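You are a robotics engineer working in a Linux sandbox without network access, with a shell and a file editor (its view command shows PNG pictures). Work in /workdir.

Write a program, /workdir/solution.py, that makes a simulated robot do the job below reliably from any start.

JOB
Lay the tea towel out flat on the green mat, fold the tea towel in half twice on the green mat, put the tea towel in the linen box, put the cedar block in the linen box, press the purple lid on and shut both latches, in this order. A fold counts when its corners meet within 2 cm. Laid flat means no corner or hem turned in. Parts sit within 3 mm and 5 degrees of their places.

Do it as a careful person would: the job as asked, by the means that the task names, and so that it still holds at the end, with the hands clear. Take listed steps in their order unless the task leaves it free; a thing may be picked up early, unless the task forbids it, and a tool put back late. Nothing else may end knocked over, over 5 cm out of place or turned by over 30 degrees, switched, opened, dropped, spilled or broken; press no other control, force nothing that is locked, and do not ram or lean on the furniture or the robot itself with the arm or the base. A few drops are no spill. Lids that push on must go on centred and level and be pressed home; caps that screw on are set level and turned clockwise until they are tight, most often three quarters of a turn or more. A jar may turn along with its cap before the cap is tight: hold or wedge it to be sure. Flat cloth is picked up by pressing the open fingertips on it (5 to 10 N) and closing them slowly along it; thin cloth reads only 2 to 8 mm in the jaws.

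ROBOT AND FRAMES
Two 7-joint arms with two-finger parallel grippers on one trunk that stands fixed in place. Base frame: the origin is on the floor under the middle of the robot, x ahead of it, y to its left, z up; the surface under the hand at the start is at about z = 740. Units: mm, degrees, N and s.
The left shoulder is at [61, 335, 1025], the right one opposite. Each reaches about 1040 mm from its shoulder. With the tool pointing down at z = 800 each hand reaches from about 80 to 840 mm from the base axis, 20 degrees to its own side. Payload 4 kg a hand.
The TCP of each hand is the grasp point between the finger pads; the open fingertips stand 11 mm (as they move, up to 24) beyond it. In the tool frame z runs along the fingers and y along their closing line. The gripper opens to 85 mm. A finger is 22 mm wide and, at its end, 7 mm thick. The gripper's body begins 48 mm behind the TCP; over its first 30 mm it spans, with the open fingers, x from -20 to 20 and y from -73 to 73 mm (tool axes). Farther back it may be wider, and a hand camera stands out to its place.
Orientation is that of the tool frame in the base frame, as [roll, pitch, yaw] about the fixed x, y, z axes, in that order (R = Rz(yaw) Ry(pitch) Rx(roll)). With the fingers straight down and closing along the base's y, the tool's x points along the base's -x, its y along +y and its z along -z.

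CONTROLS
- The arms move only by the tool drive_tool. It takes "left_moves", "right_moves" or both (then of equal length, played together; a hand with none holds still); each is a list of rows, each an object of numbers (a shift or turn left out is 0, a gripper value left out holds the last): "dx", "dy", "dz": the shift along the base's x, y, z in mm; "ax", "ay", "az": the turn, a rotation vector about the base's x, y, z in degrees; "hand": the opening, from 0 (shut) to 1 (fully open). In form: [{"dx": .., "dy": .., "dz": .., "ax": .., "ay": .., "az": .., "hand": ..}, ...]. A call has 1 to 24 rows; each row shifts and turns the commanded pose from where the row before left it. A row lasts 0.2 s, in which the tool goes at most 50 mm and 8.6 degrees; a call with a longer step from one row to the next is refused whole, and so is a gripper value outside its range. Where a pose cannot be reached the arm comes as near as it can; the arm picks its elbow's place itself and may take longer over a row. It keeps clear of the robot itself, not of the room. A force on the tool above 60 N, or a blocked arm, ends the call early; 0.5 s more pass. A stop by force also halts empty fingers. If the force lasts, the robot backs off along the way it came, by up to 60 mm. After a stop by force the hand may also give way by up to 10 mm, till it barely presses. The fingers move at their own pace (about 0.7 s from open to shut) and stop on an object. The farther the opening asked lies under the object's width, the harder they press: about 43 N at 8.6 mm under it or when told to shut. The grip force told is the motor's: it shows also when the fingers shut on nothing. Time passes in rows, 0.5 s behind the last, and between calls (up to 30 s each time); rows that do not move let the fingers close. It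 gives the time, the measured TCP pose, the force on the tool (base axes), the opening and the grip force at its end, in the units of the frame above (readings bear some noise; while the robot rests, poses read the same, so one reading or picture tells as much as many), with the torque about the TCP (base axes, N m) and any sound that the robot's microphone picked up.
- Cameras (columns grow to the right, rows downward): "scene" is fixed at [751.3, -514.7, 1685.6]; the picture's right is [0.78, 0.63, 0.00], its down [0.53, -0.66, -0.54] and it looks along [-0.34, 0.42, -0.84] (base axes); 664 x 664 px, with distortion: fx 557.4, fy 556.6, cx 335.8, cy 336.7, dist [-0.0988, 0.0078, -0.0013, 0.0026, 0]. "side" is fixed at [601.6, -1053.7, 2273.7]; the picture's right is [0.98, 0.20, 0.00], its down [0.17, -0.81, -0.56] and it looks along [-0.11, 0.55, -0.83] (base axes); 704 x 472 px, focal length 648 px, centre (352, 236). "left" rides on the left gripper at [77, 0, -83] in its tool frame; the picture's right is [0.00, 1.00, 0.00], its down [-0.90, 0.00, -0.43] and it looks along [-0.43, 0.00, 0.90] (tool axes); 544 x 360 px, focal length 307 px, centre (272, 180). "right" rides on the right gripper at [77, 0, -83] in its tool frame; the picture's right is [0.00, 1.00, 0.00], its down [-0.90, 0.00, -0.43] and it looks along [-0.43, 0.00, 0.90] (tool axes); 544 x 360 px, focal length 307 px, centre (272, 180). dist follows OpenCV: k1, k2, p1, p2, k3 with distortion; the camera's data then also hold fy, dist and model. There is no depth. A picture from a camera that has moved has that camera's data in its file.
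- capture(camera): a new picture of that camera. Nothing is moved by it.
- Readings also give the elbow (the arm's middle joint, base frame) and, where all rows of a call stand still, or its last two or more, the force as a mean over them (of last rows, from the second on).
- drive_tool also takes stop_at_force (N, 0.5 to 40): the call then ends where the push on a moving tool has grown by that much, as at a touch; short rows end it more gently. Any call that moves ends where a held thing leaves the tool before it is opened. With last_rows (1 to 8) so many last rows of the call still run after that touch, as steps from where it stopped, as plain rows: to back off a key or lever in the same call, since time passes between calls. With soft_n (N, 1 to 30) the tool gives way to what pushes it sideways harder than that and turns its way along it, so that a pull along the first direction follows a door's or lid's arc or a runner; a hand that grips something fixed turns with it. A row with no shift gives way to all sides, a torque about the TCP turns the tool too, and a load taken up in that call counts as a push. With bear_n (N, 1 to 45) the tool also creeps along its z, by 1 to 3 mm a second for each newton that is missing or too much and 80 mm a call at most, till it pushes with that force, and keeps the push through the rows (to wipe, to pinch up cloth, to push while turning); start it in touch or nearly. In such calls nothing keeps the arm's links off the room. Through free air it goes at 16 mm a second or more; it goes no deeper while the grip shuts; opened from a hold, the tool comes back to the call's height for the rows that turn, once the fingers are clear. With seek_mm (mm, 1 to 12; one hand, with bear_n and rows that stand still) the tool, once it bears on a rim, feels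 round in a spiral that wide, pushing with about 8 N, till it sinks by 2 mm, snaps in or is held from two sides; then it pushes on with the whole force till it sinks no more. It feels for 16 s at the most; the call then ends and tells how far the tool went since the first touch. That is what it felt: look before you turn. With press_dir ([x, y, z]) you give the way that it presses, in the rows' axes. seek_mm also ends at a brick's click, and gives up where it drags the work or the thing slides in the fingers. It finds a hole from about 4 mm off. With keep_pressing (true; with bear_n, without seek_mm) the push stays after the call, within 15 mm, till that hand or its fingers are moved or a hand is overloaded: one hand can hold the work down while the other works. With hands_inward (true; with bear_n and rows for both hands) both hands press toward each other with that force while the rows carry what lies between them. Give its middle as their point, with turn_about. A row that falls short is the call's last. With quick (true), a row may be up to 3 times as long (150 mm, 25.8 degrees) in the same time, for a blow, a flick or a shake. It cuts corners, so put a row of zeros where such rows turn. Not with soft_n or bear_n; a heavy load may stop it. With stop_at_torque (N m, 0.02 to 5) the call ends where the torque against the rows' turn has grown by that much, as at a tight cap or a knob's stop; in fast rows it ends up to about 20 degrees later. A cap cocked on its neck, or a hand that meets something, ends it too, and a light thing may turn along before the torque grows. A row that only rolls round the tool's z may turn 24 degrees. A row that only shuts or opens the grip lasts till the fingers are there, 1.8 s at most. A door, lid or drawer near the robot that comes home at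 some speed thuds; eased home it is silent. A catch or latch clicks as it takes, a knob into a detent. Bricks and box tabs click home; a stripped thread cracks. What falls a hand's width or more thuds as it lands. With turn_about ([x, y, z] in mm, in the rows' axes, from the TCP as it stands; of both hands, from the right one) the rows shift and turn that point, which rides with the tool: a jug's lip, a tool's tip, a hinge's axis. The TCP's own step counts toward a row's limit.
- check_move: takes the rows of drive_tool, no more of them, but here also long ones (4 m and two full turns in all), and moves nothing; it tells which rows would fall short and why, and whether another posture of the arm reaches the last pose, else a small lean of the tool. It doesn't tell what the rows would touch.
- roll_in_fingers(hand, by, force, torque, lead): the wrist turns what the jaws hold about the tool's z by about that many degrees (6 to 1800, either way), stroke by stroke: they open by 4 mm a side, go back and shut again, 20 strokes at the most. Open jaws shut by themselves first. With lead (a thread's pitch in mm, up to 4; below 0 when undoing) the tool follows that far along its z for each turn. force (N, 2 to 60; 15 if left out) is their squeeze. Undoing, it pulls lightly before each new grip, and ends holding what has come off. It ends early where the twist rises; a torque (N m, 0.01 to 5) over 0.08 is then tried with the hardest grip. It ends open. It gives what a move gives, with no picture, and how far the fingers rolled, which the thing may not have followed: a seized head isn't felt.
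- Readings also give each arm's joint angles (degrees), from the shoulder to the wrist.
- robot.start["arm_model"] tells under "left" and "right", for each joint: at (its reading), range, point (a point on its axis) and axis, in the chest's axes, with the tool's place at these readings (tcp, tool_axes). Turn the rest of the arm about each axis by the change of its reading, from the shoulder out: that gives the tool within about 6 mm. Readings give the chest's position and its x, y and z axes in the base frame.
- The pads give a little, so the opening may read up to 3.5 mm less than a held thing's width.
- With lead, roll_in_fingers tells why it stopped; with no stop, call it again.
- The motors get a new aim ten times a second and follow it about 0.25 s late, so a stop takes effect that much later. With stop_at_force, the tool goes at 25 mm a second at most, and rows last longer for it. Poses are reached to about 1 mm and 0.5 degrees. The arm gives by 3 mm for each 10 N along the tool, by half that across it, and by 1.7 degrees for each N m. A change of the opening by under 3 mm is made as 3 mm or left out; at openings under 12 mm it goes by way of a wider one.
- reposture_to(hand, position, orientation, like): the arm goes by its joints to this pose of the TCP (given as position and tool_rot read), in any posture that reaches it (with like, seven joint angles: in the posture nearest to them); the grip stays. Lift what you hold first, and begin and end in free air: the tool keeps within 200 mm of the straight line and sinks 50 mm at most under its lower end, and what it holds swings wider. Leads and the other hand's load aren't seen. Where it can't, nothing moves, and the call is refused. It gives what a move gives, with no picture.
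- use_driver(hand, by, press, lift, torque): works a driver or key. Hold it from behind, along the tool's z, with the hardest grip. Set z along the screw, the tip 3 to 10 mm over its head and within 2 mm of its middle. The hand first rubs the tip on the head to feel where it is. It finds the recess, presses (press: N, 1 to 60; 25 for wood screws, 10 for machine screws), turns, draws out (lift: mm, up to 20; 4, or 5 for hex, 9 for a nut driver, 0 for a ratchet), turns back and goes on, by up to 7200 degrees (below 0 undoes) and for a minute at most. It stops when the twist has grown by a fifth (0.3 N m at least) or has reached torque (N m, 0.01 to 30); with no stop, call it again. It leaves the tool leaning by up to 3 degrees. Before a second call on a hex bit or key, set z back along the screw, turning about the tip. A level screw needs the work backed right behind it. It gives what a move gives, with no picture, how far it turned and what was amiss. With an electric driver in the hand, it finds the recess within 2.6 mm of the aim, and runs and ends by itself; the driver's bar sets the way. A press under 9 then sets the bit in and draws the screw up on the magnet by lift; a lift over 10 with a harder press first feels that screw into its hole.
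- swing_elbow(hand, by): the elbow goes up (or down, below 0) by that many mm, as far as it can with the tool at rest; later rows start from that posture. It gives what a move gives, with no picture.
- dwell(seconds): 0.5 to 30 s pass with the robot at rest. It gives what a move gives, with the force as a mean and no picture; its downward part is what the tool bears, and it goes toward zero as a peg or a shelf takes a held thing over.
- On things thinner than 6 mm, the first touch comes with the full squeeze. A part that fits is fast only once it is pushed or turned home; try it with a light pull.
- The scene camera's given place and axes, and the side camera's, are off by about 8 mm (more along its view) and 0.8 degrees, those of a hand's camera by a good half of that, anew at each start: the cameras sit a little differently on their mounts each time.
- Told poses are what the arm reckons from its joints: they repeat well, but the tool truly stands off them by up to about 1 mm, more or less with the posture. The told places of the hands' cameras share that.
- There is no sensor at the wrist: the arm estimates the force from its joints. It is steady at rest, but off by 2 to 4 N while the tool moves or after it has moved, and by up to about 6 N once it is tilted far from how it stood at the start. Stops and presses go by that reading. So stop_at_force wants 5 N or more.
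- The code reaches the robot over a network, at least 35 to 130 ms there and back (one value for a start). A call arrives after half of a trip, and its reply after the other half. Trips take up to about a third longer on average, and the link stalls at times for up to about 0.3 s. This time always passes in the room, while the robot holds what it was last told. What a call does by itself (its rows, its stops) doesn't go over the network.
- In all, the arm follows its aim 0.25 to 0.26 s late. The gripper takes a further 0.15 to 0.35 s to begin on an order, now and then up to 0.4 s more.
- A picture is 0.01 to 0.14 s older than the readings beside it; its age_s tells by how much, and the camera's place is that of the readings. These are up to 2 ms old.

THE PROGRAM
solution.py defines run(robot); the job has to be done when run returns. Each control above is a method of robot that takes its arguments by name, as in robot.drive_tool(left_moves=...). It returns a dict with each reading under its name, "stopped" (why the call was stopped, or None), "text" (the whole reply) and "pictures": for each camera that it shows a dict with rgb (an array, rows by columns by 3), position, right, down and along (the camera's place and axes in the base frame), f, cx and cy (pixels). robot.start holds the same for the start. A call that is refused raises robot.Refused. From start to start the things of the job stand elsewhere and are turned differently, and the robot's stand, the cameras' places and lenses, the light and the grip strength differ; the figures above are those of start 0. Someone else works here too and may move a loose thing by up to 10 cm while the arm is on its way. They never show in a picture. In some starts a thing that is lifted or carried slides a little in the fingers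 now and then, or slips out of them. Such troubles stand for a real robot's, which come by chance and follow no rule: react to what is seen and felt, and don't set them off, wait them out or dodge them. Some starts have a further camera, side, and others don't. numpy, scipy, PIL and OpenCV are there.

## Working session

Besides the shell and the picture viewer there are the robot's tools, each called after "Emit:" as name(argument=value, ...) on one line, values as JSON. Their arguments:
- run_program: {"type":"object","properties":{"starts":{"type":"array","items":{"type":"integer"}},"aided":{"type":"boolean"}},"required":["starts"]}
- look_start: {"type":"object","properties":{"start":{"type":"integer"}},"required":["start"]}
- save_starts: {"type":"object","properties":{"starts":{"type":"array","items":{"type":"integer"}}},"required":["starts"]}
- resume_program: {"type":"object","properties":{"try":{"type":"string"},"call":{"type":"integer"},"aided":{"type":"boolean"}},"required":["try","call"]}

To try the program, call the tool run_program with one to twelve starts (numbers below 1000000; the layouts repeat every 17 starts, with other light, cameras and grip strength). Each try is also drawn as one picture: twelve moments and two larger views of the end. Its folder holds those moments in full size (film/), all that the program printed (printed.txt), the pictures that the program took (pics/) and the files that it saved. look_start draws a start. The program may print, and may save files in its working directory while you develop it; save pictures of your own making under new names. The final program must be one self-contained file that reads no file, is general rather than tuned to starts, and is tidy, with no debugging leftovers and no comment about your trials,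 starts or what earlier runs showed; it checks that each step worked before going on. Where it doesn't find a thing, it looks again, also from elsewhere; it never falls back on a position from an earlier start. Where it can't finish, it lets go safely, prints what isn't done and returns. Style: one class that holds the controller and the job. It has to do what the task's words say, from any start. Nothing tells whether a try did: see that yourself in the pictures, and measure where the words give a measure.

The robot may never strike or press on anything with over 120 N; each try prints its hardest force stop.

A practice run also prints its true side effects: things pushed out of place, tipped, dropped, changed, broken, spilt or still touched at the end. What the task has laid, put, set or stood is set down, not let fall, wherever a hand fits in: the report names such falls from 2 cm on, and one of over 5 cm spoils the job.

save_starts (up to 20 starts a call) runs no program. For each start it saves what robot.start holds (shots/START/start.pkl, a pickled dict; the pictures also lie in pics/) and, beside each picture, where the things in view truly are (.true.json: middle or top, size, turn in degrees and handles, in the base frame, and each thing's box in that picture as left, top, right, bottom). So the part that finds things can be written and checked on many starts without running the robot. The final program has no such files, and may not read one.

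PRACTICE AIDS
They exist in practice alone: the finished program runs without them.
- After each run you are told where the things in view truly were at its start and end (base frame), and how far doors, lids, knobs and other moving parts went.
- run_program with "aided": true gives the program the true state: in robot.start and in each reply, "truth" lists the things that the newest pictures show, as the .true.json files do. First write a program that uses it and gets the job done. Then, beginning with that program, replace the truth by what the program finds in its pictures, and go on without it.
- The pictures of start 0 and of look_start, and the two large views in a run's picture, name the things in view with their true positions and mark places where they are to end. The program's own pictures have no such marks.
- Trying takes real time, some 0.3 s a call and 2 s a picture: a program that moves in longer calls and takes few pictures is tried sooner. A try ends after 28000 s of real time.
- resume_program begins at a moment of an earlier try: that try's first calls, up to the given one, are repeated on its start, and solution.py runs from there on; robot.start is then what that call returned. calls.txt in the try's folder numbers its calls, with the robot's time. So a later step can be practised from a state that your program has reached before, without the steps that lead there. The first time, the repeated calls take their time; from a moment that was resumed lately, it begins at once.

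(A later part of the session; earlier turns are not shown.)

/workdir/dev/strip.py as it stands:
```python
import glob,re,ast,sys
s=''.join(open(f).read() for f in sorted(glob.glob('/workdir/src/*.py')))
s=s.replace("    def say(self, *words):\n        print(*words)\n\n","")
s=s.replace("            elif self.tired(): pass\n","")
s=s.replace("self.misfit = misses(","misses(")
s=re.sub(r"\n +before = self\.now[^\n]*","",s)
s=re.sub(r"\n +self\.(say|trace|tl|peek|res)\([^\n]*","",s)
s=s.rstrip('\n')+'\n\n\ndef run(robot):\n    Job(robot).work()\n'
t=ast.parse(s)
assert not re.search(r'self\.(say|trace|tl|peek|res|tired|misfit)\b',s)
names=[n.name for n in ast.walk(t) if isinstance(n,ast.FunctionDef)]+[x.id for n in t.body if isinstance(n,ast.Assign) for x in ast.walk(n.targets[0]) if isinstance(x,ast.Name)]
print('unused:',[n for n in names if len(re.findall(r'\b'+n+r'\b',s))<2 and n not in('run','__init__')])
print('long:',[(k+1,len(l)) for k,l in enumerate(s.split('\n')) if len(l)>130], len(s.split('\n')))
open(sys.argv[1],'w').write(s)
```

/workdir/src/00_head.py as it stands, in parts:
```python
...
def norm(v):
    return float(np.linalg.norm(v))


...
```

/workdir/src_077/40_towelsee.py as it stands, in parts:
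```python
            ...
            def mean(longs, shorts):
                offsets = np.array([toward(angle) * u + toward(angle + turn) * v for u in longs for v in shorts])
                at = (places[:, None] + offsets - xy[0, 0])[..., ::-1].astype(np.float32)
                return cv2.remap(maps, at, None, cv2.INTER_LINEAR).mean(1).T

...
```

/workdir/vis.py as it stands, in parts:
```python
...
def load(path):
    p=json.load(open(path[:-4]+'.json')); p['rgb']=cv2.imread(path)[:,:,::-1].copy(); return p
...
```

View /workdir/v/a.png

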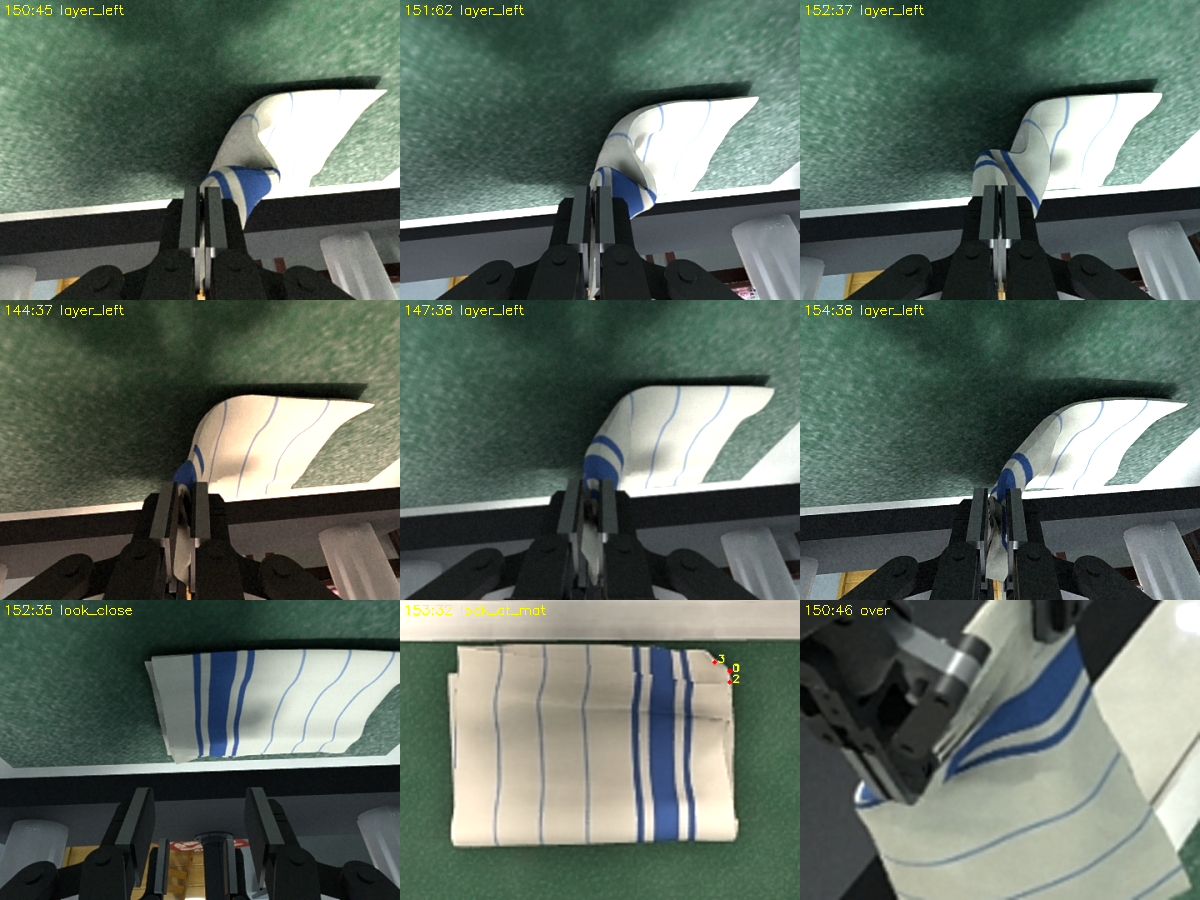

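```bash
cd /workdir && cat > /tmp/bx.py <<'E'
import glob,pickle,sys,numpy as np
for s in sys.argv[1:]:
    last=None
    for f in sorted(glob.glob(f'runs/083_start{s}/c*.pkl')):
        c=pickle.load(open(f,'rb'))
        for t in c['truth'] or []:
            if t['name']=='linen box' and 'centre' in t:
                v=np.r_[t['centre'][:2],(t['yaw']+90)%180-90]
                if last is None or np.abs(v-last).max()>2.5: print(s,f[-8:-4],c['tag'],c['last']['time_s'],v,'prev',prev if last is not None else ''); last=v
                prev=(f[-8:-4],c['tag'],c['last']['time_s'])
E
python3 /tmp/bx.py 152 148; awk '/STEP done press/{f=1} f' runs/083_start148/log.txt | cut -c1-200 | grep -v "cap " | head -24; awk '/STEP done put/{f=1} f' runs/083_start143/log.txt | grep -v "cap \|ELBOW" | cut -c1-150 | head -36
```

```text
152 c001 calibrate 2.0 [ 475. -318.    0.] prev 
152 c058 look_at_mat 620.8 [ 474. -287.    1.] prev ('c057', 'look_at_mat', 593.0)
152 c061 sprung 648.7 [ 496. -320.   19.] prev ('c060', 'corners_below', 626.8)
148 c001 calibrate 1.5 [ 425. -318.    0.] prev 
148 c065 look_at 501.9 [ 433. -321.    0.] prev ('c064', 'x', 436.5)
148 c067 look_at 547.9 [ 438. -323.   -1.] prev ('c066', 'x', 501.9)
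[433s 1850r] STEP done press the lid 
[436s 1857r] latches 161.0 162.0 [0.0, 0.0]
[436s 1859r] x lid [426.0, -317.0, 807.0] -180.0 0 box [426.0, -317.0, 775.0] -180.0 latches 118.4 118.4
[450s 1883r] hold [1.6, -1.4, 5.5, -0.1, 0.5, -0.5]
[450s 1883r] hold L [461,-264,838,259,4,-5] z=837.5 F=[-3.6,4.8,25.6] w=0.0 g=36 j=[65,64,32,40,-30,73,-123] R [429,-601,989,-200,0,0] z=989.2 F=[2.3,-0.2,-1.1] w=0.0 g=33 j=[-35,22,2,88,-1,68,17] 
[464s 1922r] risen R [587,-320,831,-180,1,6] z=831.1 F=[7.9,-0.5,-0.7] w=0.0 g=33 j=[-6,42,-7,87,-1,50,2] 
[466s 1938r] pushed R [584,-321,833,-180,1,6] z=832.9 F=[12.3,-1.8,-0.7] w=0.0 g=35 j=[-7,41,-7,88,-1,49,2] 
[486s 1989r] risen R [270,-333,824,-180,0,42] z=823.9 F=[-8.3,-0.8,0.3] w=0.0 g=35 j=[-58,38,-18,134,-28,42,67] 
[488s 1995r] pushed R [275,-333,824,-180,-1,42] z=823.9 F=[-11.7,-1.0,0.2] w=0.0 g=35 j=[-57,38,-18,133,-28,42,67] 
[492s 2005r] SHORT left [466.8, -265.9, 907.5, 258.9, 4.8, -6.1] err [-6.7, 4.0, -25.8, 0.1, -1.2, 1.0] [64, 62, 32, 36, -29, 79, -124] [460.1, -261.9, 881.7, 259.0, 3.6, -5.1]
[492s 2005r] TEXT ["left joints allow a turn about the tool's z of: [320.0, -50.0]"]
[502s 2020r] latches 145.0 146.0 [0.0, 0.0]
[502s 2021r] x lid [433.0, -321.0, 807.0] 180.0 0 box [433.0, -321.0, 775.0] 180.0 latches -0.0 -0.0
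[514s 2039r] hold [0.8, -2.2, 5.5, -0.2, 0.8, -0.6]
[514s 2039r] hold L [467,-268,837,259,5,-7] z=837.4 F=[-2.5,5.5,25.6] w=0.0 g=36 j=[65,63,30,43,-29,69,-122] R [429,-600,990,-200,0,0] z=990.3 F=[0.6,1.2,-2.1] w=0.0 g=33 j=[-39,23,-4,88,2,68,14] 
[522s 2055r] pushed R [592,-328,827,-181,1,6] z=826.8 F=[10.2,-2.3,1.0] w=0.0 g=35 j=[-10,43,-11,86,3,50,-1] 
[535s 2081r] pushed R [278,-334,820,-180,0,39] z=820.3 F=[-10.8,-3.1,0.9] w=0.0 g=35 j=[-59,38,-23,134,-25,39,61] 
[539s 2088r] SHORT left [471.9, -269.9, 907.4, 259.4, 5.8, -7.7] err [-5.8, 4.0, -25.2, -0.0, -1.4, 0.8] [64, 61, 30, 38, -28, 76, -124] [466.1, -265.9, 882.2, 259.4, 4.4, -6.9]
[539s 2088r] TEXT ["left joints allow a turn about the tool's z of: [320.0, -50.0]"]
[548s 2099r] latches 145.0 146.0 [0.0, 0.0]
[548s 2100r] x lid [438.0, -323.0, 807.0] 179.0 0 box [438.0, -323.0, 775.0] 179.0 latches -0.0 -0.0
[548s 2100r] STEP done shut both latc
[552s 2105r] x lid [438.0, -323.0, 807.0] 179.0 0 box [438.0, -323.0, 775.0] 179.0 latches -0.0 -0.0
[552s 2105r] RES5 [11.7, 9.3, 3.3, 15.1, 15.1]
[371s 1900r] STEP done put the cedar 
[380s 1914r] lid [400.8, 337.4, 752.3, 0.8, -0.2, 0.2]
[384s 1925r] handle [399.5, 338.6, 752.3, 0.8, 0.0, 0.0] [400.8, 337.4, 752.3, 0.8, -0.0, 0.0]
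[388s 1934r] gripped L [400,339,774,181,0,0] z=773.9 F=[0.0,2.2,0.2] w=26.7 g=40 j=[-2,33,0,126,1,20,0] 
[398s 1956r] lid down (0, 0) 0.3
[407s 1981r] lid [378.3, -10.8, 756.0, -0.0, 0.1, 0.7]
[423s 2016r] handle [378.6, -9.8, 756.0, -0.3, 0.0, 0.0] [378.3, -10.8, 756.0, -0.0, 0.0, 0.0]
[428s 2031r] gripped R [379,-10,777,-180,0,0] z=776.8 F=[-1.0,-0.6,4.0] w=26.7 g=41 j=[47,40,3,105,-4,34,-41] 
[433s 2041r] NOTE stopped in row 14 (right hand): the held thing left the tool; the commanded pose is now the measured one
[455s 2085r] lid [411.5, -220.0, 798.2, 1.8, 0.7, -21.3]
[460s 2093r] handle [411.0, -220.5, 798.4, 2.1, 0.7, -21.3] [411.5, -220.0, 798.2, 1.8, 0.7, -21.3]
[464s 2102r] gripped R [411,-213,817,-178,1,-21] z=817.2 F=[-0.3,1.3,2.4] w=26.7 g=41 j=[45,36,18,111,11,44,-37] 
[473s 2119r] lid down (0, 0) 0.9
[485s 2137r] lid [378.0, -8.9, 756.0, 0.1, 0.3, 0.6]
[503s 2163r] handle [378.5, -8.2, 756.0, -0.1, 0.0, 0.0] [378.0, -8.9, 756.0, 0.1, 0.0, 0.0]
[508s 2169r] gripped R [378,-8,777,-180,0,0] z=776.6 F=[-0.9,0.4,5.0] w=26.7 g=41 j=[46,40,2,105,-3,34,-42] 
[513s 2177r] NOTE stopped in row 18 (right hand): the held thing left the tool; the commanded pose is now the measured one
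[523s 2191r] lid [417.9, -314.9, 821.8, -3.4, 1.8, -4.7]
[528s 2197r] handle [418.5, -315.4, 821.8, -3.2, 1.8, -4.7] [417.9, -314.9, 821.8, -3.4, 1.8, -4.7]
[532s 2202r] gripped R [418,-313,841,-183,2,-5] z=841.1 F=[0.0,0.0,2.2] w=26.7 g=41 j=[10,24,5,121,4,33,-13] 
[542s 2214r] lid down (0, 0) 0.4
[554s 2228r] lid [379.0, -9.7, 755.8, 0.2, 0.4, 0.4]
[570s 2255r] handle [379.5, -8.7, 755.8, 0.0, 0.0, 0.0] [379.0, -9.7, 755.8, 0.2, 0.0, 0.0]
[576s 2263r] gripped R [380,-8,777,-180,0,0] z=776.7 F=[-1.5,-0.1,2.8] w=26.7 g=41 j=[42,40,-4,104,4,34,-49] 
[587s 2280r] SOUND heard snap
[587s 2280r] lid down (0, 0) 0.0
[597s 2299r] lid [423.6, -367.2, 809.3, -0.2, 0.9, 0.1]
[605s 2314r] press R [424,-367,837,-180,0,0] z=836.7 F=[-6.1,2.4,29.9] w=0.0 g=31 j=[-9,26,-4,118,3,35,2] 
[606s 2316r] SHORT right [424.2, -366.8, 916.7, -179.9, 0.2, -0.3] err [-0.5, -0.7, -13.8, -0.1, -0.2, -0.0] [-9, 18, -5, 113, 2, 47, 3] [423.7, -367.
[606s 2316r] TEXT ["right joints allow a turn about the tool's z of: [260.0, -250.0]"]
[606s 2316r] STEP done press the lid 
[610s 2321r] latches 161.0 162.0 [0.0, 0.0]
[610s 2323r] x lid [426.0, -368.0, 807.0] -180.0 0 box [426.0, -368.0, 775.0] 180.0 latches 118.7 118.7
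[623s 2343r] hold [1.0, -1.9, 6.7, 0.1, 0.8, -0.4]
[623s 2343r] hold L [458,-314,838,257,8,-12] z=838.1 F=[-3.1,7.7,25.5] w=0.0 g=33 j=[64,63,20,42,-20,62,-126] R [429,-600,990,-200,0,0] z=989.8 F=[-0.
[639s 2395r] risen R [582,-373,831,-180,1,6] z=831.4 F=[8.3,-1.7,-1.8] w=0.0 g=33 j=[-11,42,-5,87,-3,50,9] 
```

```bash
cd /workdir && cat > /tmp/ir.py <<'E'
import glob,re,ast,numpy as np
rows=[]
for d in sorted(glob.glob('runs/0[678]*_start*')):
    if int(d[5:8])<69: continue
    try: L=open(d+'/log.txt').read().split('\n')
    except: continue
    for k,l in enumerate(L):
        m=re.search(r'IRON (\w+) (\[.*?\]) ([\d.]+)',l)
        if not m: continue
        p=np.array(ast.literal_eval(m.group(2)))
        cap=lambda l: np.array(ast.literal_eval(re.search(r'\[\[.*\]\]',l).group(0)))
        b=cap([x for x in L[:k] if 'look_at_mat' in x][-1]); a=[x for x in L[k:] if 'look_at_mat' in x]
        f=[x for x in L[k:] if '] frame' in x]
        if not a or not f: continue
        a=cap(a[0]); i=np.argmin(np.linalg.norm(b[:,:2]-p,axis=1))
        pl=np.array(ast.literal_eval(re.search(r'\[\[.*?\]\]',f[0]).group(0))); g=ast.literal_eval(f[0].split('gaps ')[1]); j=np.argmin(np.linalg.norm(pl-p,axis=1))
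        rows.append((float(m.group(3)),b[i,2]-744,g[j],int(np.linalg.norm(np.delete(a-b,i,0)[:,:2].mean(0)))))
print(' | '.join('%.0f z%d>%.0f m%d'%r for r in sorted(rows)))
E
python3 /tmp/ir.py; cat src/10_arms.py
```

```text
5 z0>1 m0 | 5 z0>2 m0 | 5 z0>2 m0 | 5 z0>4 m0 | 5 z0>4 m0 | 5 z0>3 m29 | 5 z0>4 m0 | 5 z10>1 m0 | 5 z10>2 m0 | 5 z18>3 m0 | 5 z0>2 m0 | 5 z0>3 m3 | 5 z0>12 m0 | 5 z1>9 m6 | 5 z10>2 m0 | 5 z11>2 m0 | 5 z12>3 m0 | 5 z10>2 m1 | 6 z0>5 m0 | 6 z0>1 m0 | 6 z0>6 m0 | 6 z12>2 m0 | 6 z0>5 m0 | 6 z12>2 m0 | 6 z0>5 m0 | 6 z0>2 m0 | 6 z5>6 m0 | 6 z0>4 m0 | 6 z0>2 m0 | 6 z0>2 m0 | 6 z20>4 m0 | 6 z2>4 m0 | 6 z5>4 m0 | 6 z19>1 m0 | 7 z0>5 m0 | 7 z0>13 m24 | 7 z0>14 m2 | 7 z11>6 m25 | 7 z0>2 m0 | 7 z9>4 m0 | 7 z14>1 m0 | 7 z0>1 m1 | 7 z10>2 m0 | 7 z1>12 m0 | 7 z21>1 m0 | 7 z0>10 m14 | 8 z1>6 m1 | 8 z0>12 m13 | 8 z19>0 m0 | 8 z18>3 m0 | 8 z1>7 m0 | 10 z3>11 m0 | 11 z0>14 m0 | 11 z12>10 m0 | 11 z0>12 m27 | 11 z0>13 m22 | 11 z11>1 m0 | 11 z22>6 m23 | 12 z0>12 m25 | 12 z3>8 m28 | 12 z0>12 m21 | 12 z12>1 m0 | 12 z10>1 m0 | 12 z0>12 m1 | 12 z22>1 m0 | 12 z0>13 m22 | 12 z0>14 m20 | 12 z11>2 m0 | 12 z21>2 m8 | 13 z9>2 m1 | 13 z0>14 m0 | 13 z8>14 m4 | 14 z16>15 m23 | 14 z0>3 m3 | 14 z0>15 m18 | 14 z0>12 m21 | 14 z0>24 m4 | 14 z10>2 m0 | 14 z10>2 m0 | 14 z14>5 m0 | 15 z0>14 m17 | 15 z0>13 m26 | 15 z23>3 m0 | 15 z0>16 m22 | 16 z16>5 m0 | 17 z0>16 m19 | 24 z0>15 m34
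    # ---------------------------------------------------------------- arms

    def pose(self, hand):
        """The measured pose, with the yaw counted as the wrist is wound."""
        place = np.array(self.now[hand + '_position'], float)
        axes = Rotation.from_euler('xyz', self.now[hand + '_tool_rot'], degrees=True).as_matrix()
        lean = unit(axes[:2, 2]) * math.degrees(math.acos(min(1.0, -axes[2, 2])))
        yaw = -heading(tool_axes(0, lean).T @ axes[:, 0])
        wound = self.bearing(hand, place) + SIDE[hand] * (180 - self.now[hand + '_joint angles'][6])
        return np.r_[place, wound + wrap(yaw - wound), lean]

    def opening(self, hand):
        return self.now[hand + '_gripper_width']

    def force(self, hand):
        return np.array(self.now[hand + '_ft_force'], float)

    def bearing(self, hand, place):
        return heading(np.asarray(place)[:2] - self.shoulder[hand][:2])

    def winding(self, hand, place, yaw):
        """How far the wrist stands from the middle of its range at this yaw."""
        return wrap(yaw - self.bearing(hand, place) - SIDE[hand] * 175)

    def reaches(self, hand, place, lean):
        fingers = tool_axes(0, lean)[:, 2]
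        span = np.asarray(place) - WRIST_TO_TCP * fingers - self.shoulder[hand]
        length = norm(span)
        if not 258 < length < 718:
            return False
        rise = math.atan2(span[2], norm(span[:2])) - math.acos(
            (length ** 2 + FOREARM ** 2 - UPPER_ARM ** 2) / (2 * length * FOREARM))
        forearm = np.r_[unit(span[:2]) * math.cos(rise), math.sin(rise)]
        return forearm @ fingers > math.cos(math.radians(110))

    def least_lean(self, hand, place, way=None, most=60, base=0.0):
        """The lean nearest to `base`, along `way` from it, with which the hand reaches the place, or None."""
        way = toward(self.bearing(hand, place)) if way is None else way
        for degrees in sorted(range(-most, most + 1, 2), key=abs):
            if self.reaches(hand, place, base + way * degrees):
                return base + way * degrees
        return None

    def aim(self, hand, place, yaw, lean=None):
        """A pose at the place; without a lean it leans as little as the arm's reach allows."""
        if lean is None:
            lean = self.least_lean(hand, place)
        if lean is None:
            raise Unfinished('a place is out of reach')
        return np.r_[place, self.bearing(hand, place) + SIDE[hand] * 175 + self.winding(hand, place, yaw), lean]

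    def drive(self, rows, **options):
        """Plays rows, given by hand; tells whether nothing stopped them."""
        self.now = self.robot.drive_tool(**{hand + '_moves': part for hand, part in rows.items()}, **options)
        return not self.now['stopped']

    def move(self, ways, opening=None, step=45.0, settle=0, **options):
        """Moves hands together through their poses; tells whether they all arrived."""
        ways = {hand: np.atleast_2d(np.array(way, float)) for hand, way in ways.items()}
        paths = {hand: [self.pose(hand)] for hand in ways}
        for leg in range(max(map(len, ways.values()))):
            change = {hand: way[min(leg, len(way) - 1)] - paths[hand][-1] for hand, way in ways.items()}
            count = max(math.ceil(max(norm(c[:3]) / step, norm(c[3:]) / 8, 0.01)) for c in change.values())
            for hand, path in paths.items():
                path += [path[-1] + change[hand] * (k + 1) / count for k in range(count)]
        for path in paths.values():
            path += [path[-1]] * settle
        for first in range(0, len(path) - 1, 24):
            parts = {hand: path[first:first + 25] for hand, path in paths.items()}
            rows = {hand: [self.row(a, b) for a, b in zip(part, part[1:])] for hand, part in parts.items()}
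            for hand in rows:
                width = opening.get(hand) if isinstance(opening, dict) else opening
                if width is not None:
                    rows[hand][0]['hand'] = min(1.0, width / 85)
            if not (self.drive(rows, **options) and all(self.is_at(hand, part[-1]) for hand, part in parts.items())):
                return False
        return True

    def is_at(self, hand, pose):
        error = self.pose(hand) - pose
        return norm(error[:3]) < 10 and norm(error[3:]) < 5

    @staticmethod
    def row(a, b):
        turn = Rotation.from_matrix(tool_axes(b[3], b[4:]) @ tool_axes(a[3], a[4:]).T).as_rotvec(degrees=True)
        return dict(zip(('dx', 'dy', 'dz', 'ax', 'ay', 'az'), map(float, (*(b - a)[:3], *turn))))

    def travel(self, ways, **options):
        """Moves through free air; a hand that falls short is sent on once more."""
        if self.move(ways, **options):
            return True
        ends = {hand: np.atleast_2d(way)[-1] for hand, way in ways.items()}
        return all([self.move({hand: end}) for hand, end in ends.items()])

    def lift(self, hands, height, **options):
        return self.move({hand: shifted(self.pose(hand), dz=height) for hand in hands}, **options)

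    def grip(self, hands, width):
        self.drive({hand: [{'hand': min(1.0, width / 85)}] for hand in hands})

    def rest_pose(self, hand):
        """A pose out at the side that leaves room for the other arm."""
        return self.aim(hand, [430, SIDE[hand] * 600, TABLE_Z + 250], SIDE[hand] * 200)

    def above(self, hand, pose, height):
        """A pose over the given one, drawn toward the middle of the arm's reach as far as that asks."""
        over = shifted(pose, dz=height)
        way = toward(self.bearing(hand, pose)) * (-10 if norm(pose[:2] - self.shoulder[hand][:2]) > 400 else 10)
        for _ in range(15):
            if not self.reaches(hand, over[:3], over[4:]):
                over[:2] += way
        return over

    def level(self, hand):
        """The pose that the hand has, lifted to a height at which it clears all that is on the table."""
        pose = self.pose(hand)
        return self.above(hand, pose, max(0.0, TABLE_Z + 150 - pose[2]))

    def send(self, poses, loaded=False, **options):
        """Takes hands to poses over all that is on the table."""
        self.raise_elbows(poses)
        for _ in range(2):
            for hand, pose in poses.items():
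                if self.leans_back(hand) and not loaded:
                    self.unwind(hand, self.aim(hand, [450, SIDE[hand] * 335, TABLE_Z + 230], pose[3]))
            arrived = self.travel({hand: [self.level(hand), pose] for hand, pose in poses.items()}, **options)
            poses = {hand: pose for hand, pose in poses.items() if self.leans_back(hand) and (not arrived or pose[2] < TABLE_Z + 180)}
            if loaded or not poses:
                break
        return arrived

    def raise_elbows(self, hands, most=45):
        """Brings up elbows that have swung inward, where they are in the other arm's way."""
        for hand in hands:
            if self.now[hand + '_joint angles'][2] > most:
                before = self.now[hand + '_joint angles'], self.now[hand + '_elbow']
                self.now = self.robot.swing_elbow(hand=hand, by=200)
                self.say('ELBOW', hand, *before, self.now[hand + '_joint angles'], self.now[hand + '_elbow'], self.now['stopped'])

    def leans_back(self, hand):
        """Whether the upper arm has swung behind the shoulder, from where the hand cannot get down to the table."""
        return self.now[hand + '_joint angles'][1] < -25

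    def go(self, poses, **options):
        """Sends hands to poses; a hand without a pose makes room."""
        return self.send({hand: poses.get(hand, self.rest_pose(hand)) for hand in SIDE}, **options)

    def at_tip(self, hand, tip, yaw, lean, width):
        """The pose that puts the point between the fingertips at `tip`."""
        return self.aim(hand, np.asarray(tip, float) - finger_length(width) * tool_axes(yaw, lean)[:, 2], yaw, lean)

    def nearer_hand(self, place):
        return 'left' if place[1] > -60 else 'right'

    def unwind(self, hand, pose):
        """Takes the arm to a pose in its working posture: elbow up and ahead, the wrist wound as the yaw says."""
        self.travel({hand: self.above(hand, self.pose(hand), max(0.0, pose[2] - self.pose(hand)[2]))})
        turn = Rotation.from_matrix(tool_axes(pose[3], pose[4:])).as_euler('xyz', degrees=True)
        like = [-SIDE[hand] * self.bearing(hand, pose), 25, 0, 100, 0, 70, 5 - SIDE[hand] * self.winding(hand, pose, pose[3])]
        self.say('unwind', hand, self.now[hand + '_joint angles'], like)
        try:
            self.now = self.robot.reposture_to(hand=hand, position=pose[:3].tolist(), orientation=turn.tolist(), like=like)
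        except self.robot.Refused:
            self.say('refused')
            self.travel({hand: pose})
        self.say('unwound', self.now[hand + '_joint angles'])
```

```bash
cd /workdir && cat src/20_eyes.py src/30_mat.py src/40_towelsee.py
```

```text
    # ---------------------------------------------------------------- eyes

    def view_pose(self, hand, point, height, yaw, tilt=0.0):
        """The pose from which the hand's camera, `height` above the point, sees it clear of the fingers."""
        lean = toward(yaw) * (tilt - CAMERA_DIP)
        back = toward(yaw) * height * math.tan(math.radians(10 - tilt))
        camera = np.asarray(point, float) + np.r_[back, height]
        return self.aim(hand, camera - tool_axes(yaw, lean) @ CAMERA_AT, yaw, lean)

    def shoot(self, camera):
        self.last_picture = self.develop(camera, self.robot.capture(camera=camera)['pictures'][camera])
        return self.last_picture

    def develop(self, camera, picture):
        """Adds the tone to a picture, and the mask of the pixels that the fingers leave free."""
        log = np.log(cv2.GaussianBlur(picture['rgb'].astype(np.float32), (0, 0), 0.7) + 4)
        tone = np.dstack([log[..., 0] - log[..., 2], log[..., 1] - (log[..., 0] + log[..., 2]) / 2, log.mean(2)])
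        picture = dict(picture, camera=camera, tone=tone, free=np.ones(tone.shape[:2], np.uint8))
        if camera in SIDE:
            pose, half = self.pose(camera), self.opening(camera) / 2
            axes = tool_axes(pose[3], pose[4:])
            for side in (-1, 1):
                for block in ([(14, -4, 13, finger_length(2 * half) + 2), (15, -4, 16, -20)], [(22, -2, 24, -12), (22, -half, 72 - half, -50)]):
                    corners = [[x, side * (half + y), z] for reach, *ys, z in block for x in (-reach, reach) for y in ys]
                    outline = self.project(picture, pose[:3] + np.array(corners) @ axes.T)
                    cv2.fillConvexPoly(picture['free'], cv2.convexHull(outline.astype(np.int32)), 0)
        if camera not in self.white:
            pale = tone[(np.abs(tone[..., 0]) < 0.25) & (np.abs(tone[..., 1]) < 0.1) & (tone[..., 2] > 4)]
            self.white[camera] = np.median(pale, 0) if len(pale) > 500 else np.array([0, 0, 4.7])
        return picture

    def camera_frame(self, picture):
        """The camera's place and axes, set right by the measured error of its mount."""
        axes = np.column_stack([picture['right'], picture['down'], picture['along']])
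        error = self.mount_error.get(picture['camera'], np.zeros(6))
        return picture['position'] + axes @ error[:3], axes @ Rotation.from_rotvec(error[3:], degrees=True).as_matrix()

    @staticmethod
    def lens(picture):
        matrix = np.array([[picture['f'], 0, picture['cx'] - 0.5],
                           [0, picture.get('fy', picture['f']), picture['cy'] - 0.5], [0, 0, 1]])
        return matrix, np.array(picture.get('dist', np.zeros(5)), float)

    def project(self, picture, points):
        place, axes = self.camera_frame(picture)
        seen = (np.reshape(points, (-1, 3)) - place) @ axes
        x, y = np.clip(seen[:, :2] / np.maximum(seen[:, 2:], 1e-3), -1.5, 1.5).T
        matrix, (k1, k2, p1, p2, k3) = self.lens(picture)
        r2 = x * x + y * y
        gain = 1 + r2 * (k1 + r2 * (k2 + r2 * k3))
        bent = np.column_stack([x * gain + 2 * p1 * x * y + p2 * (r2 + 2 * x * x),
                                y * gain + p1 * (r2 + 2 * y * y) + 2 * p2 * x * y])
        return bent * np.diag(matrix)[:2] + matrix[:2, 2]

    def rays(self, picture, pixels):
        flat = cv2.undistortPoints(np.reshape(pixels, (-1, 1, 2)).astype(float), *self.lens(picture))[:, 0]
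        return np.column_stack([flat, np.ones(len(flat))]) @ self.camera_frame(picture)[1].T

    def on_plane(self, picture, pixels, z):
        """Where the rays of the pixels meet the level plane at z."""
        place, rays = self.camera_frame(picture)[0], self.rays(picture, pixels)
        return (place + rays * ((z - place[2]) / rays[:, 2:]))[:, :2]

    def sample(self, picture, xy, z):
        """The tone at points (an array of rows by columns by 2) of a level plane, and which of them are in view."""
        pixels = self.project(picture, np.dstack([xy, np.full(xy.shape[:2], z)]))
        pixels = pixels.reshape(xy.shape).astype(np.float32)
        tone = cv2.remap(picture['tone'], pixels, None, cv2.INTER_LINEAR, borderMode=cv2.BORDER_REPLICATE)
        seen = cv2.remap(picture['free'], pixels, None, cv2.INTER_NEAREST) > 0
        return tone - self.white[picture['camera']], seen

    @staticmethod
    def grid(middle, half, pitch=1.0):
        """Points of the plane round the middle; the first index runs along x, the second along y."""
        xs, ys = (m + np.arange(-h, h + pitch / 2, pitch) for m, h in zip(middle, half))
        return np.dstack(np.meshgrid(xs, ys, indexing='ij'))

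    @staticmethod
    def shows(kind, tone):
        """Which points have the colour of that kind of thing."""
        warm, green, bright = np.moveaxis(tone, -1, 0)
        if kind == 'mat':
            return (green > 0.14) & (warm < 0) & (warm > -0.45)
        if kind == 'stripe':
            return (warm < -0.4) & (np.abs(green) < 0.15) & (bright > -1.9)
        if kind == 'linen':
            return (warm > 0.04) & (warm < 0.25) & (np.abs(green) < 0.08) & (bright > -1.2)
        if kind == 'lid':
            return (green < -0.085) & (warm < -0.05) & (bright > -1.9)
        if kind == 'purple':
            return (green < -0.3) & (warm < -0.1)
        if kind == 'cedar':
            return (warm > 0.4) & (green < 0.05) & (green > -0.2) & (bright > -1.9)
        return (warm > 0.5) & (green > 0.3)

    @staticmethod
    def blobs(mask, clean=3):
        """The connected parts of a mask, largest first."""
        mask = cv2.morphologyEx(mask.astype(np.uint8), cv2.MORPH_OPEN, np.ones((clean, clean), np.uint8))
        count, labels, stats, _ = cv2.connectedComponentsWithStats(mask)
        return [labels == k for k in sorted(range(1, count), key=lambda k: -stats[k, cv2.CC_STAT_AREA])[:12]]

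    @staticmethod
    def rectangle(points):
        """Middle, heading of the long side, and (long, short) size of the tightest rectangle round the points."""
        middle, size, angle = cv2.minAreaRect(points.astype(np.float32))
        return np.array(middle), wrap(angle + 90 * (size[1] > size[0]), 180), np.sort(size)[::-1]

    def edge_pixels(self, picture, points, normals, z, channel, levels, reach):
        """Pixels on an edge near the points: going along the normals, a channel of the tone passes from
        about levels[0] to about levels[1]. Returns them with the indices of their points."""
        steps = np.arange(-reach - 5, reach + 5.1, 0.5)
        tone, seen = self.sample(picture, points[:, None] + normals[:, None] * steps[:, None], z)
        share = (tone[..., channel] - levels[0]) / (levels[1] - levels[0])
        found, kept = [], []
        for k in np.flatnonzero(seen.all(1)):
            jump = np.convolve(share[k], np.r_[np.ones(8), 0, -np.ones(8)] / 8, 'same')
            at = 10 + int(np.argmax(jump[10:-10]))
            inner, outer = tone[k, at - 10:at - 5], tone[k, at + 6:at + 11]
            if abs(share[k, at - 10:at - 5].mean()) > 0.35 or abs(share[k, at + 6:at + 11].mean() - 1) > 0.35:
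                continue
            low, high = self.linear(inner).mean(0), self.linear(outer).mean(0)
            mix = (self.linear(tone[k, at - 6:at + 7]) - low) @ (high - low) / norm(high - low) ** 2
            found.append(points[k] + normals[k] * (steps[at] + 0.5 * (6.5 - np.clip(mix, 0, 1).sum())))
            kept.append(k)
        found = np.reshape(found, (-1, 2))
        return self.project(picture, np.column_stack([found, np.full(len(found), z)])), np.array(kept, int)

    @staticmethod
    def linear(tone):
        """Red, green and blue of a tone."""
        return np.exp(tone @ np.array([[0.5, 0, -0.5], [-1 / 3, 2 / 3, -1 / 3], [1, 1, 1]]))

    # ---------------------------------------------------------------- the mat, and the cameras' mounts

    def on_mat(self, x, y, z=0.0):
        """The place that lies at x, y from the mat's middle, along its sides, and z over it."""
        return np.r_[self.mat[:2] + turn2(self.mat[2]) @ [x, y], MAT_Z + z]

    def mat_coordinates(self, xy):
        return (np.asarray(xy)[..., :2] - self.mat[:2]) @ turn2(self.mat[2])

    def spot_mat(self, pictures):
        xy = self.grid((500, 0), (400, 600), 4)
        green = np.zeros(xy.shape[:2], bool)
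        for picture in pictures:
            tone, seen = self.sample(picture, xy, MAT_Z)
            green |= self.shows('mat', tone) & seen
        for blob in self.blobs(green)[:1]:
            middle, angle, size = self.rectangle(xy[blob])
            if np.all(np.abs(size[::-1] - MAT_SIZE) < 60):
                return np.r_[middle, wrap(angle - 90, 180)]
        return None

    def find_mat(self):
        pictures = [self.develop(camera, picture) for camera, picture in self.robot.start['pictures'].items()]
        self.mat = self.spot_mat(pictures)
        self.first_pictures = pictures
        for hand in SIDE:
            if self.now[hand + '_joint angles'][6] < 0:
                self.unwind(hand, self.aim(hand, [400, SIDE[hand] * 430, TABLE_Z + 270], SIDE[hand] * 180))
        for x in (420, 320, 540):
            if self.mat is None:
                self.travel({hand: self.view_pose(hand, [x, side * 220, MAT_Z], 440, 180) for hand, side in SIDE.items()})
                self.mat = self.spot_mat([self.shoot(hand) for hand in SIDE])
        if self.mat is None:
            raise Unfinished('the green mat was not found')

    def calibrate(self):
        """Looks at the mat's edges from several sides and fits its place and the errors of both camera mounts."""
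        pictures = []
        for x, y, height, yaw, tilt in ((50, 210, 330, 30, 25), (0, 190, 300, 95, 0), (0, 240, 420, 180, 0),
                                        (0, 170, 260, 250, 25)):
            self.travel({hand: self.view_pose(hand, self.on_mat(x, side * y), height, side * yaw, tilt)
                         for hand, side in SIDE.items()}, opening=0)
            pictures += [self.shoot(hand) for hand in SIDE]
        for reach in (30, 8, 4):
            self.fit_mat(pictures, reach)
        for hand in SIDE:
            ring = self.mat_edge(12)[0][None]
            samples = [self.sample(picture, ring, TABLE_Z) for picture in pictures if picture['camera'] == hand]
            self.white[hand] = self.white[hand] + np.median(np.vstack([tone[seen] for tone, seen in samples]), 0)

    def mat_edge(self, outside=0.0):
        """Points round the mat, their outward normals, and the same normals in the mat's axes."""
        points, normals = [], []
        for normal in np.array([[1, 0], [-1, 0], [0, 1], [0, -1]]):
            across = np.abs(normal[::-1])
            for place in np.arange(12 - across @ self.mat_size / 2, across @ self.mat_size / 2 - 12, 10):
                points.append(normal * (self.mat_size / 2 + outside) + across * place)
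                normals.append(normal)
        turn = turn2(self.mat[2]).T
        return self.mat[:2] + np.array(points) @ turn, np.array(normals) @ turn, np.array(normals)

    def fit_mat(self, pictures, reach):
        points, normals, sides = self.mat_edge()
        edges = [(picture, *self.edge_pixels(picture, points, normals, MAT_Z, 1, (0.27, 0), reach))
                 for picture in pictures]
        edges = [edge for edge in edges if len(edge[2])]
        if sum(len(kept) for _, _, kept in edges) < 100:
            raise Unfinished("the mat's edges do not show")

        def misses(guess):
            self.mat, self.mat_size = guess[:3], guess[3:5]
            self.mount_error = dict(zip(SIDE, guess[5:].reshape(2, 6)))
            off = [((self.mat_coordinates(self.on_plane(picture, pixels, MAT_Z)) - sides[kept] * self.mat_size / 2)
                    * sides[kept]).sum(1) for picture, pixels, kept in edges]
            return np.concatenate(off + [self.mat_size - MAT_SIZE, guess[5:] * np.tile(np.repeat([0.3, 3], 3), 2)])

        first = np.r_[self.mat, self.mat_size, *(self.mount_error.get(hand, np.zeros(6)) for hand in SIDE)]
        self.misfit = misses(least_squares(misses, first, loss='soft_l1', x_scale='jac').x)

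    # ---------------------------------------------------------------- seeing the towel

    def over_mat(self, xy, margin=0.0):
        return np.all(np.abs(self.mat_coordinates(xy)) < self.mat_size / 2 - margin, axis=-1)

    def see_towel(self, picture, middle, half, z=MAT_Z + 2):
        """The towel in a picture, as a dict of its maps, outline, area, tips and bare corners; None if it isn't there."""
        xy = self.grid(middle, half)
        tone, seen = self.sample(picture, xy, z)
        stripe = self.shows('stripe', tone) & seen
        pale = np.abs(tone[..., 1] + 0.015) < 0.135
        cloth = np.where(self.over_mat(xy, 4), pale, self.shows('linen', cv2.GaussianBlur(tone, (0, 0), 1.2)) | stripe) & seen
        cloth = cv2.morphologyEx(cloth.astype(np.uint8), cv2.MORPH_CLOSE, cv2.getStructuringElement(cv2.MORPH_ELLIPSE, (9, 9)))
        parts = [part for part in self.blobs(cloth) if part.sum() > 3000 and (part & stripe).sum() > 150]
        if not parts:
            return None
        cloth = ndimage.binary_fill_holes(parts[0])
        outline = max(cv2.findContours(cloth.astype(np.uint8), cv2.RETR_EXTERNAL, cv2.CHAIN_APPROX_NONE)[0], key=len)[:, 0, ::-1]
        seen[[0, -1]] = seen[:, [0, -1]] = False
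        to_stripe = ndimage.distance_transform_edt(~ndimage.binary_opening(stripe & cloth, np.ones((2, 2))))
        towel = dict(xy=xy, tone=tone, cloth=cloth, area=float(cloth.sum()), middle=xy[cloth].mean(0), outline=xy[tuple(outline.T)],
                     stripes=xy[to_stripe == 0], to_stripe=to_stripe[tuple(outline.T)],
                     hidden=ndimage.distance_transform_edt(seen)[tuple(outline.T)] < 4)
        towel['tips'] = self.tips(towel)
        towel['corners'] = self.see_corners(picture, middle, half, z)
        return towel

    def tips(self, towel):
        """The sharp points of the outline, best first. Each has its place, the way into the cloth
        and a score that is high where it looks like a corner: white, at a hem's width from the stripes."""
        line = ndimage.gaussian_filter1d(towel['outline'], 1.5, axis=0, mode='wrap')
        run = np.r_[0, np.cumsum(np.linalg.norm(np.diff(line, axis=0, append=line[:1]), axis=1))]

        def along(distance):
            return np.column_stack([np.interp(run[:-1] + distance, run[:-1], line[:, k], period=run[-1]) for k in (0, 1)])

        ahead, behind = along(24) - line, along(-24) - line
        turning = np.sign(np.sum(line[:, 0] * np.roll(line[:, 1], -1) - line[:, 1] * np.roll(line[:, 0], -1)))
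        angle = np.degrees(turning * (np.arctan2(*behind.T[::-1]) - np.arctan2(*ahead.T[::-1]))) % 360
        sharpest = (angle == ndimage.minimum_filter1d(angle, 31, mode='wrap')) & (angle < 148) & ~towel['hidden']
        found = []
        for k in np.flatnonzero(sharpest):
            score = np.interp(angle[k], (100, 140), (1, 0)) * np.interp(towel['to_stripe'][k], (5, 20, 33, 50), (0.3, 1, 1, 0.1))
            found.append(dict(place=line[k], inward=unit(unit(ahead[k]) + unit(behind[k])), score=score))
        return sorted(found, key=lambda tip: -tip['score'])

    def see_corners(self, picture, middle, half, z):
        """The corners that lie flat and bare, best first. Each has its place, the ways of its long and its short
        edge, and a score. They are told by their pattern: a square of linen, and the stripes that end beside it."""
        xy = self.grid(middle, half)
        tone, seen = self.sample(picture, xy, z)
        warm, green = tone[..., 0], tone[..., 1]
        to_stripe = ndimage.distance_transform_edt(~ndimage.binary_opening(self.shows('stripe', tone) & seen, np.ones((2, 2))))
        maps = np.dstack([np.clip(warm, -0.04, 0.13), np.clip((-warm - np.abs(green)) / 0.45, 0, 1), seen])
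        maps = cv2.GaussianBlur(maps.astype(np.float32), (0, 0), 1.3)

        def match(places, angle, turn):
            def mean(longs, shorts):
                offsets = np.array([toward(angle) * u + toward(angle + turn) * v for u in longs for v in shorts])
                at = (places[:, None] + offsets - xy[0, 0])[..., ::-1].astype(np.float32)
                return cv2.remap(maps, at, None, cv2.INTER_LINEAR).mean(1).T

            hem, bars = (4, 10, 16, 22), (29, 41, 45, 49)
            strips = np.array([[mean([depth], hem), mean(hem, [depth])] for depth in (11, 3, -3, -11)])
            steps = (strips[:2, :, 0].min(0) - strips[2:, :, 0].max(0)) * (strips[2, :, 2] > 0.9)
            stripes = mean(bars, (5, 11, 17))[1] - mean(bars[:3], [-8])[1] - 2 * mean((8, 19), (5, 17))[1]
            return (8 * steps.min(0) + 2 * steps.mean(0)) * np.maximum(stripes, 0) / (1 + self.over_mat(places, -5))

        def best_fits(places, angles, turns):
            ways = list(itertools.product(angles, turns))
            scores = np.array([match(places, *way) for way in ways])
            return scores.max(0), [ways[k] for k in scores.argmax(0)]

        places, found = xy[::3, ::3][np.abs(to_stripe[::3, ::3] - 28) < 10], []
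        if len(places):
            scores, ways = best_fits(places, range(0, 360, 10), (90, -90))
            while scores.max() > 0.12 and len(found) < 5:
                k = scores.argmax()
                near = self.grid(places[k], (3, 3), 0.5).reshape(-1, 2)
                fine, fine_ways = best_fits(near, ways[k][0] + np.arange(-8, 9, 2), ways[k][1:])
                angle, turn = fine_ways[fine.argmax()]
                found.append(dict(place=near[fine.argmax()], long=toward(angle), short=toward(angle + turn), score=fine.max()))
                scores[np.linalg.norm(places - places[k], axis=1) < 25] = 0
        return sorted((corner for corner in found if corner['score'] > 0.2), key=lambda corner: -corner['score'])

    def middle_line(self, towel, near, angle, reach=120):
        """A point on the thin line that runs through `near` or close by, and the line's heading."""
        warm = np.clip(towel['tone'][..., 0], -0.4, 0.2)
        depth = ((cv2.GaussianBlur(warm, (0, 0), 4) - warm) * ndimage.binary_erosion(towel['cloth'], iterations=6)).astype(np.float32)

        def strength(shift, turn):
            points = near + np.array([[x, shift] for x in range(-reach, reach + 1, 3)]) @ turn2(angle + turn).T
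            return ndimage.map_coordinates(depth, (points - towel['xy'][0, 0]).T, order=1).sum()

        shift, turn = max(itertools.product(np.arange(-15, 15.1, 0.5), np.arange(-8, 8.1, 0.5)), key=lambda fit: strength(*fit))
        return near + toward(angle + turn + 90) * shift, angle + turn

    @staticmethod
    def cloth_ends(towel, point, angle):
        """Where a line through the point leaves the cloth, backward and forward."""
        points = point + np.arange(-300, 300, 0.5)[:, None] * toward(angle)
        inside = points[ndimage.map_coordinates(towel['cloth'].astype(float), (points - towel['xy'][0, 0]).T, order=1) > 0.5]
        return inside[[0, -1]] if len(inside) else np.array([point, point])

    def spot_towel(self, picture, near=None):
        """The middle of the blue stripes that lie between pale cloth, or None."""
        xy = self.grid(self.mat[:2] + [150, 0], (380, 520), 2) if near is None else self.grid(near[:2], (220, 220), 2)
        tone, seen = self.sample(picture, xy, TABLE_Z + 20)
        pale = (np.abs(tone[..., 0]) < 0.2) & (np.abs(tone[..., 1]) < 0.08) & (tone[..., 2] > -1) & seen
        between = ndimage.binary_closing(pale, np.ones((5, 5)), iterations=6)
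        stripes = self.shows('stripe', tone) & between
        votes = cv2.GaussianBlur(stripes.astype(np.float32), (0, 0), 35)
        if votes.max() < 0.012:
            return None
        points = xy[stripes & (np.linalg.norm(xy - xy[np.unravel_index(votes.argmax(), votes.shape)], axis=-1) < 210)]
        return np.percentile(points, [5, 95], axis=0).mean(0)
```

```bash
cd /workdir && cat src/60_things.py; python3 dev/strip.py /tmp/final.py
```

```text
    # ---------------------------------------------------------------- seeing the box, the lid and the block

    def patches(self, picture, kind, z, near=None, half=230):
        """The patches of a colour on a level plane, round a place or all over the table, largest first.
        Each has its points, its area, its rectangle, and the tones that lie round it."""
        pitch = 2.0 if near is None else 0.5 if half < 120 else 1.0
        xy = self.grid((580, 0), (440, 720), pitch) if near is None else self.grid(near[:2], (half, half), pitch)
        tone, seen = self.sample(picture, xy, z)
        found = []
        for blob in self.blobs(self.shows(kind, tone) & seen, 3 if near is None else 5):
            gap = cv2.distanceTransform((~blob).astype(np.uint8), cv2.DIST_L2, 3) * pitch
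            middle, angle, size = self.rectangle(xy[blob])
            found.append(dict(points=xy[blob], area=blob.sum() * pitch ** 2, middle=middle, angle=angle, size=size,
                              around=tone[(gap > 5) & (gap < 18) & seen], whole=seen[gap < 3].all()))
        return [patch for patch in found if len(patch['around'])]

    def see_block(self, picture, near=None, half=230, z=TABLE_Z):
        """The block's x, y and heading, or None."""
        for patch in self.patches(picture, 'cedar', z + BLOCK_SIZE[2] * 0.6, near, half):
            warm = np.mean(patch['around'][:, 0] > 0.3)
            if patch['whole'] and 36 < patch['size'][0] < 76 and 800 < patch['area'] < 3300 and warm < 0.06:
                return np.r_[patch['middle'], patch['angle']]
        return None

    def see_lid(self, picture, near=None, half=260):
        """The lid's x, y and heading, roughly and from its outline, or None."""
        for patch in self.patches(picture, 'lid', TABLE_Z + 30, near, half):
            if np.all(np.abs(patch['size'] / LID_SIZE - 1.1) < 0.35) and patch['area'] > 35000:
                return np.r_[patch['middle'], patch['angle']]
        return None

    def lid_outline(self, picture, near):
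        """The rays to the edge of the lid-coloured patch that lies at a place."""
        tone = cv2.GaussianBlur(picture['tone'], (0, 0), 1) - self.white[picture['camera']]
        mask = self.shows('lid', tone)
        middle = self.project(picture, np.r_[near[:2], TABLE_Z + 40])[0]
        blobs = [blob for blob in self.blobs(mask & (picture['free'] > 0)) if blob.sum() > 8000]
        if not blobs:
            return np.zeros((0, 3))
        blob = min(blobs, key=lambda blob: norm(np.argwhere(blob).mean(0)[::-1] - middle))
        edge = max(cv2.findContours(blob.astype(np.uint8), cv2.RETR_EXTERNAL, cv2.CHAIN_APPROX_NONE)[0], key=len)[::3, 0]
        clear = cv2.erode(picture['free'] * ~self.shows('purple', tone), np.ones((9, 9), np.uint8), borderValue=0)
        return self.rays(picture, edge[clear[edge[:, 1], edge[:, 0]] > 0])

    def fit_lid(self, pictures, near):
        """The lid's pose, at the middle of its handle's top, fitted to its outline in pictures from two places."""
        views = [(self.camera_frame(picture)[0], self.lid_outline(picture, near)) for picture in pictures]

        def misses(lid):
            axes, off = tool_axes(lid[3], lid[4:]), []
            for place, rays in views:
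                start, ways = (place - lid[:3]) @ axes, rays @ axes
                over = np.array([np.abs(start[:2] + ways[:, :2] * (depth - start[2]) / ways[:, 2:])
                                 for depth in (4, HANDLE_HEIGHT)]) - np.array(LID_SIZE) / 2 + LID_ROUNDING
                outside = np.linalg.norm(np.maximum(over, 0), axis=2) + np.minimum(over.max(2), 0) - LID_ROUNDING
                off.append(outside.min(0))
            return np.concatenate(off)

        if min(len(rays) for _, rays in views) < 60:
            return None
        lid = np.r_[near[:2], TABLE_Z + 40, near[2], 0, 0]
        for scale in (10, 3, 1):
            lid = least_squares(misses, lid, loss='cauchy', f_scale=scale, x_scale='jac').x
        return lid if np.median(np.abs(misses(lid))) < 3 and norm(lid[4:]) < 40 else None

    def see_handle(self, picture, lid):
        """The lid's pose set right, in its own plane, by where its darker handle shows; None if that doesn't."""
        xy, normal = self.grid(lid[:2], (90, 90), 0.5), tool_axes(lid[3], lid[4:])[:, 2]
        z = lid[2] - (xy - lid[:2]) @ normal[:2] / normal[2]
        tone, seen = self.sample(picture, xy, z)
        mask = self.shows('lid', tone) & seen
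        if mask.sum() < 20000:
            return None
        green = cv2.GaussianBlur(tone[..., 1], (0, 0), 1)
        pale, deep = np.percentile(green[mask], [65, 6])
        for blob in self.blobs(mask & (green < pale + 0.45 * min(deep - pale, -0.15)), 7)[:1]:
            middle, _, size = self.rectangle(xy[blob])
            if np.all(np.abs(size - HANDLE_SIZE) < (16, 9)):
                turn = wrap(heading(np.linalg.eigh(np.cov(xy[blob].T))[1][:, 1]) - lid[3], 180)
                return lid + np.r_[middle - lid[:2], (lid[:2] - middle) @ normal[:2] / normal[2], turn, 0, 0]
        return None

    def see_box(self, picture, near=None, half=230):
        """The box's x, y and heading, from its two open latches, or None."""
        latches = [patch for patch in self.patches(picture, 'purple', LATCH_Z, near, half)
                   if 65 < patch['size'][0] < 118 and patch['size'][1] < 55]
        for one, two in itertools.combinations(latches, 2):
            line = one['middle'] - two['middle']
            across = all(abs(wrap(latch['angle'] - heading(line), 180)) > 65 for latch in (one, two))
            if not across or abs(norm(line) - 2 * LATCH_REACH + 28) > 30:
                continue
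            ends = []
            for latch, way in ((one, unit(line)), (two, -unit(line))):
                out, aside = (latch['points'] @ turn2(heading(way))).T
                edge = np.percentile(out, 98)
                ends.append(turn2(heading(way)) @ [edge, np.percentile(aside[out > edge - 14], [3, 97]).mean()])
            return np.r_[np.mean(ends, 0), wrap(heading(ends[0] - ends[1]), 180)]
        return None

    def look_at(self, hand, place, height, yaw=None):
        """Takes a picture of a place from above, or from as near to that as the hand reaches."""
        yaw = self.bearing(hand, place) + 180 if yaw is None else yaw
        for lower, tilt in ((0, 0), (0, -10), (40, -15), (80, -25), (0, 15), (0, 30), (0, 0)):
            pose = self.view_pose(hand, np.r_[place[:2], TABLE_Z], height - lower, yaw, tilt)
            if self.reaches(hand, pose[:3], pose[4:]):
                break
        self.go({hand: pose}, opening={hand: 0})
        return self.shoot(hand)

    def guesses(self, name, see):
        """Where to look for a thing: where it was last seen, where the fixed cameras show it, and then everywhere."""
        if name in self.places:
            yield self.places[name]
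        yield from [place for place in map(see, self.first_pictures) if place is not None][:1]
        self.go({})
        for camera in set(self.robot.start['pictures']) - set(SIDE):
            place = see(self.shoot(camera))
            if place is not None:
                yield place
        for y, x in itertools.product((350, 0, -350), (420, 700)):
            place = see(self.look_at(self.nearer_hand((x, y)), (x, y), 450))
            if place is not None:
                yield place

    def find(self, name, see, height, yaw=None):
        """Finds a thing and measures its place with a hand's camera."""
        for guess in self.guesses(name, see):
            hand = self.nearer_hand(guess)
            picture = self.look_at(hand, guess, height, yaw and yaw * SIDE[hand])
            place = see(picture, guess)
            if place is None and (guess := see(picture)) is not None:
                place = see(self.look_at(hand, guess, height, yaw and yaw * SIDE[hand]), guess)
            if place is not None:
                self.places[name] = place
                return place
        raise Unfinished(f'the {name} was not found')
unused: []
long: [(222, 134), (279, 144), (489, 132), (557, 134), (690, 131), (797, 131), (940, 132), (946, 136), (947, 136), (990, 134), (1006, 140), (1025, 138), (1038, 138), (1054, 160), (1062, 134), (1072, 132), (1089, 134), (1098, 133), (1113, 138), (1116, 136), (1183, 137), (1195, 144), (1578, 134), (1612, 144)] 1682
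```

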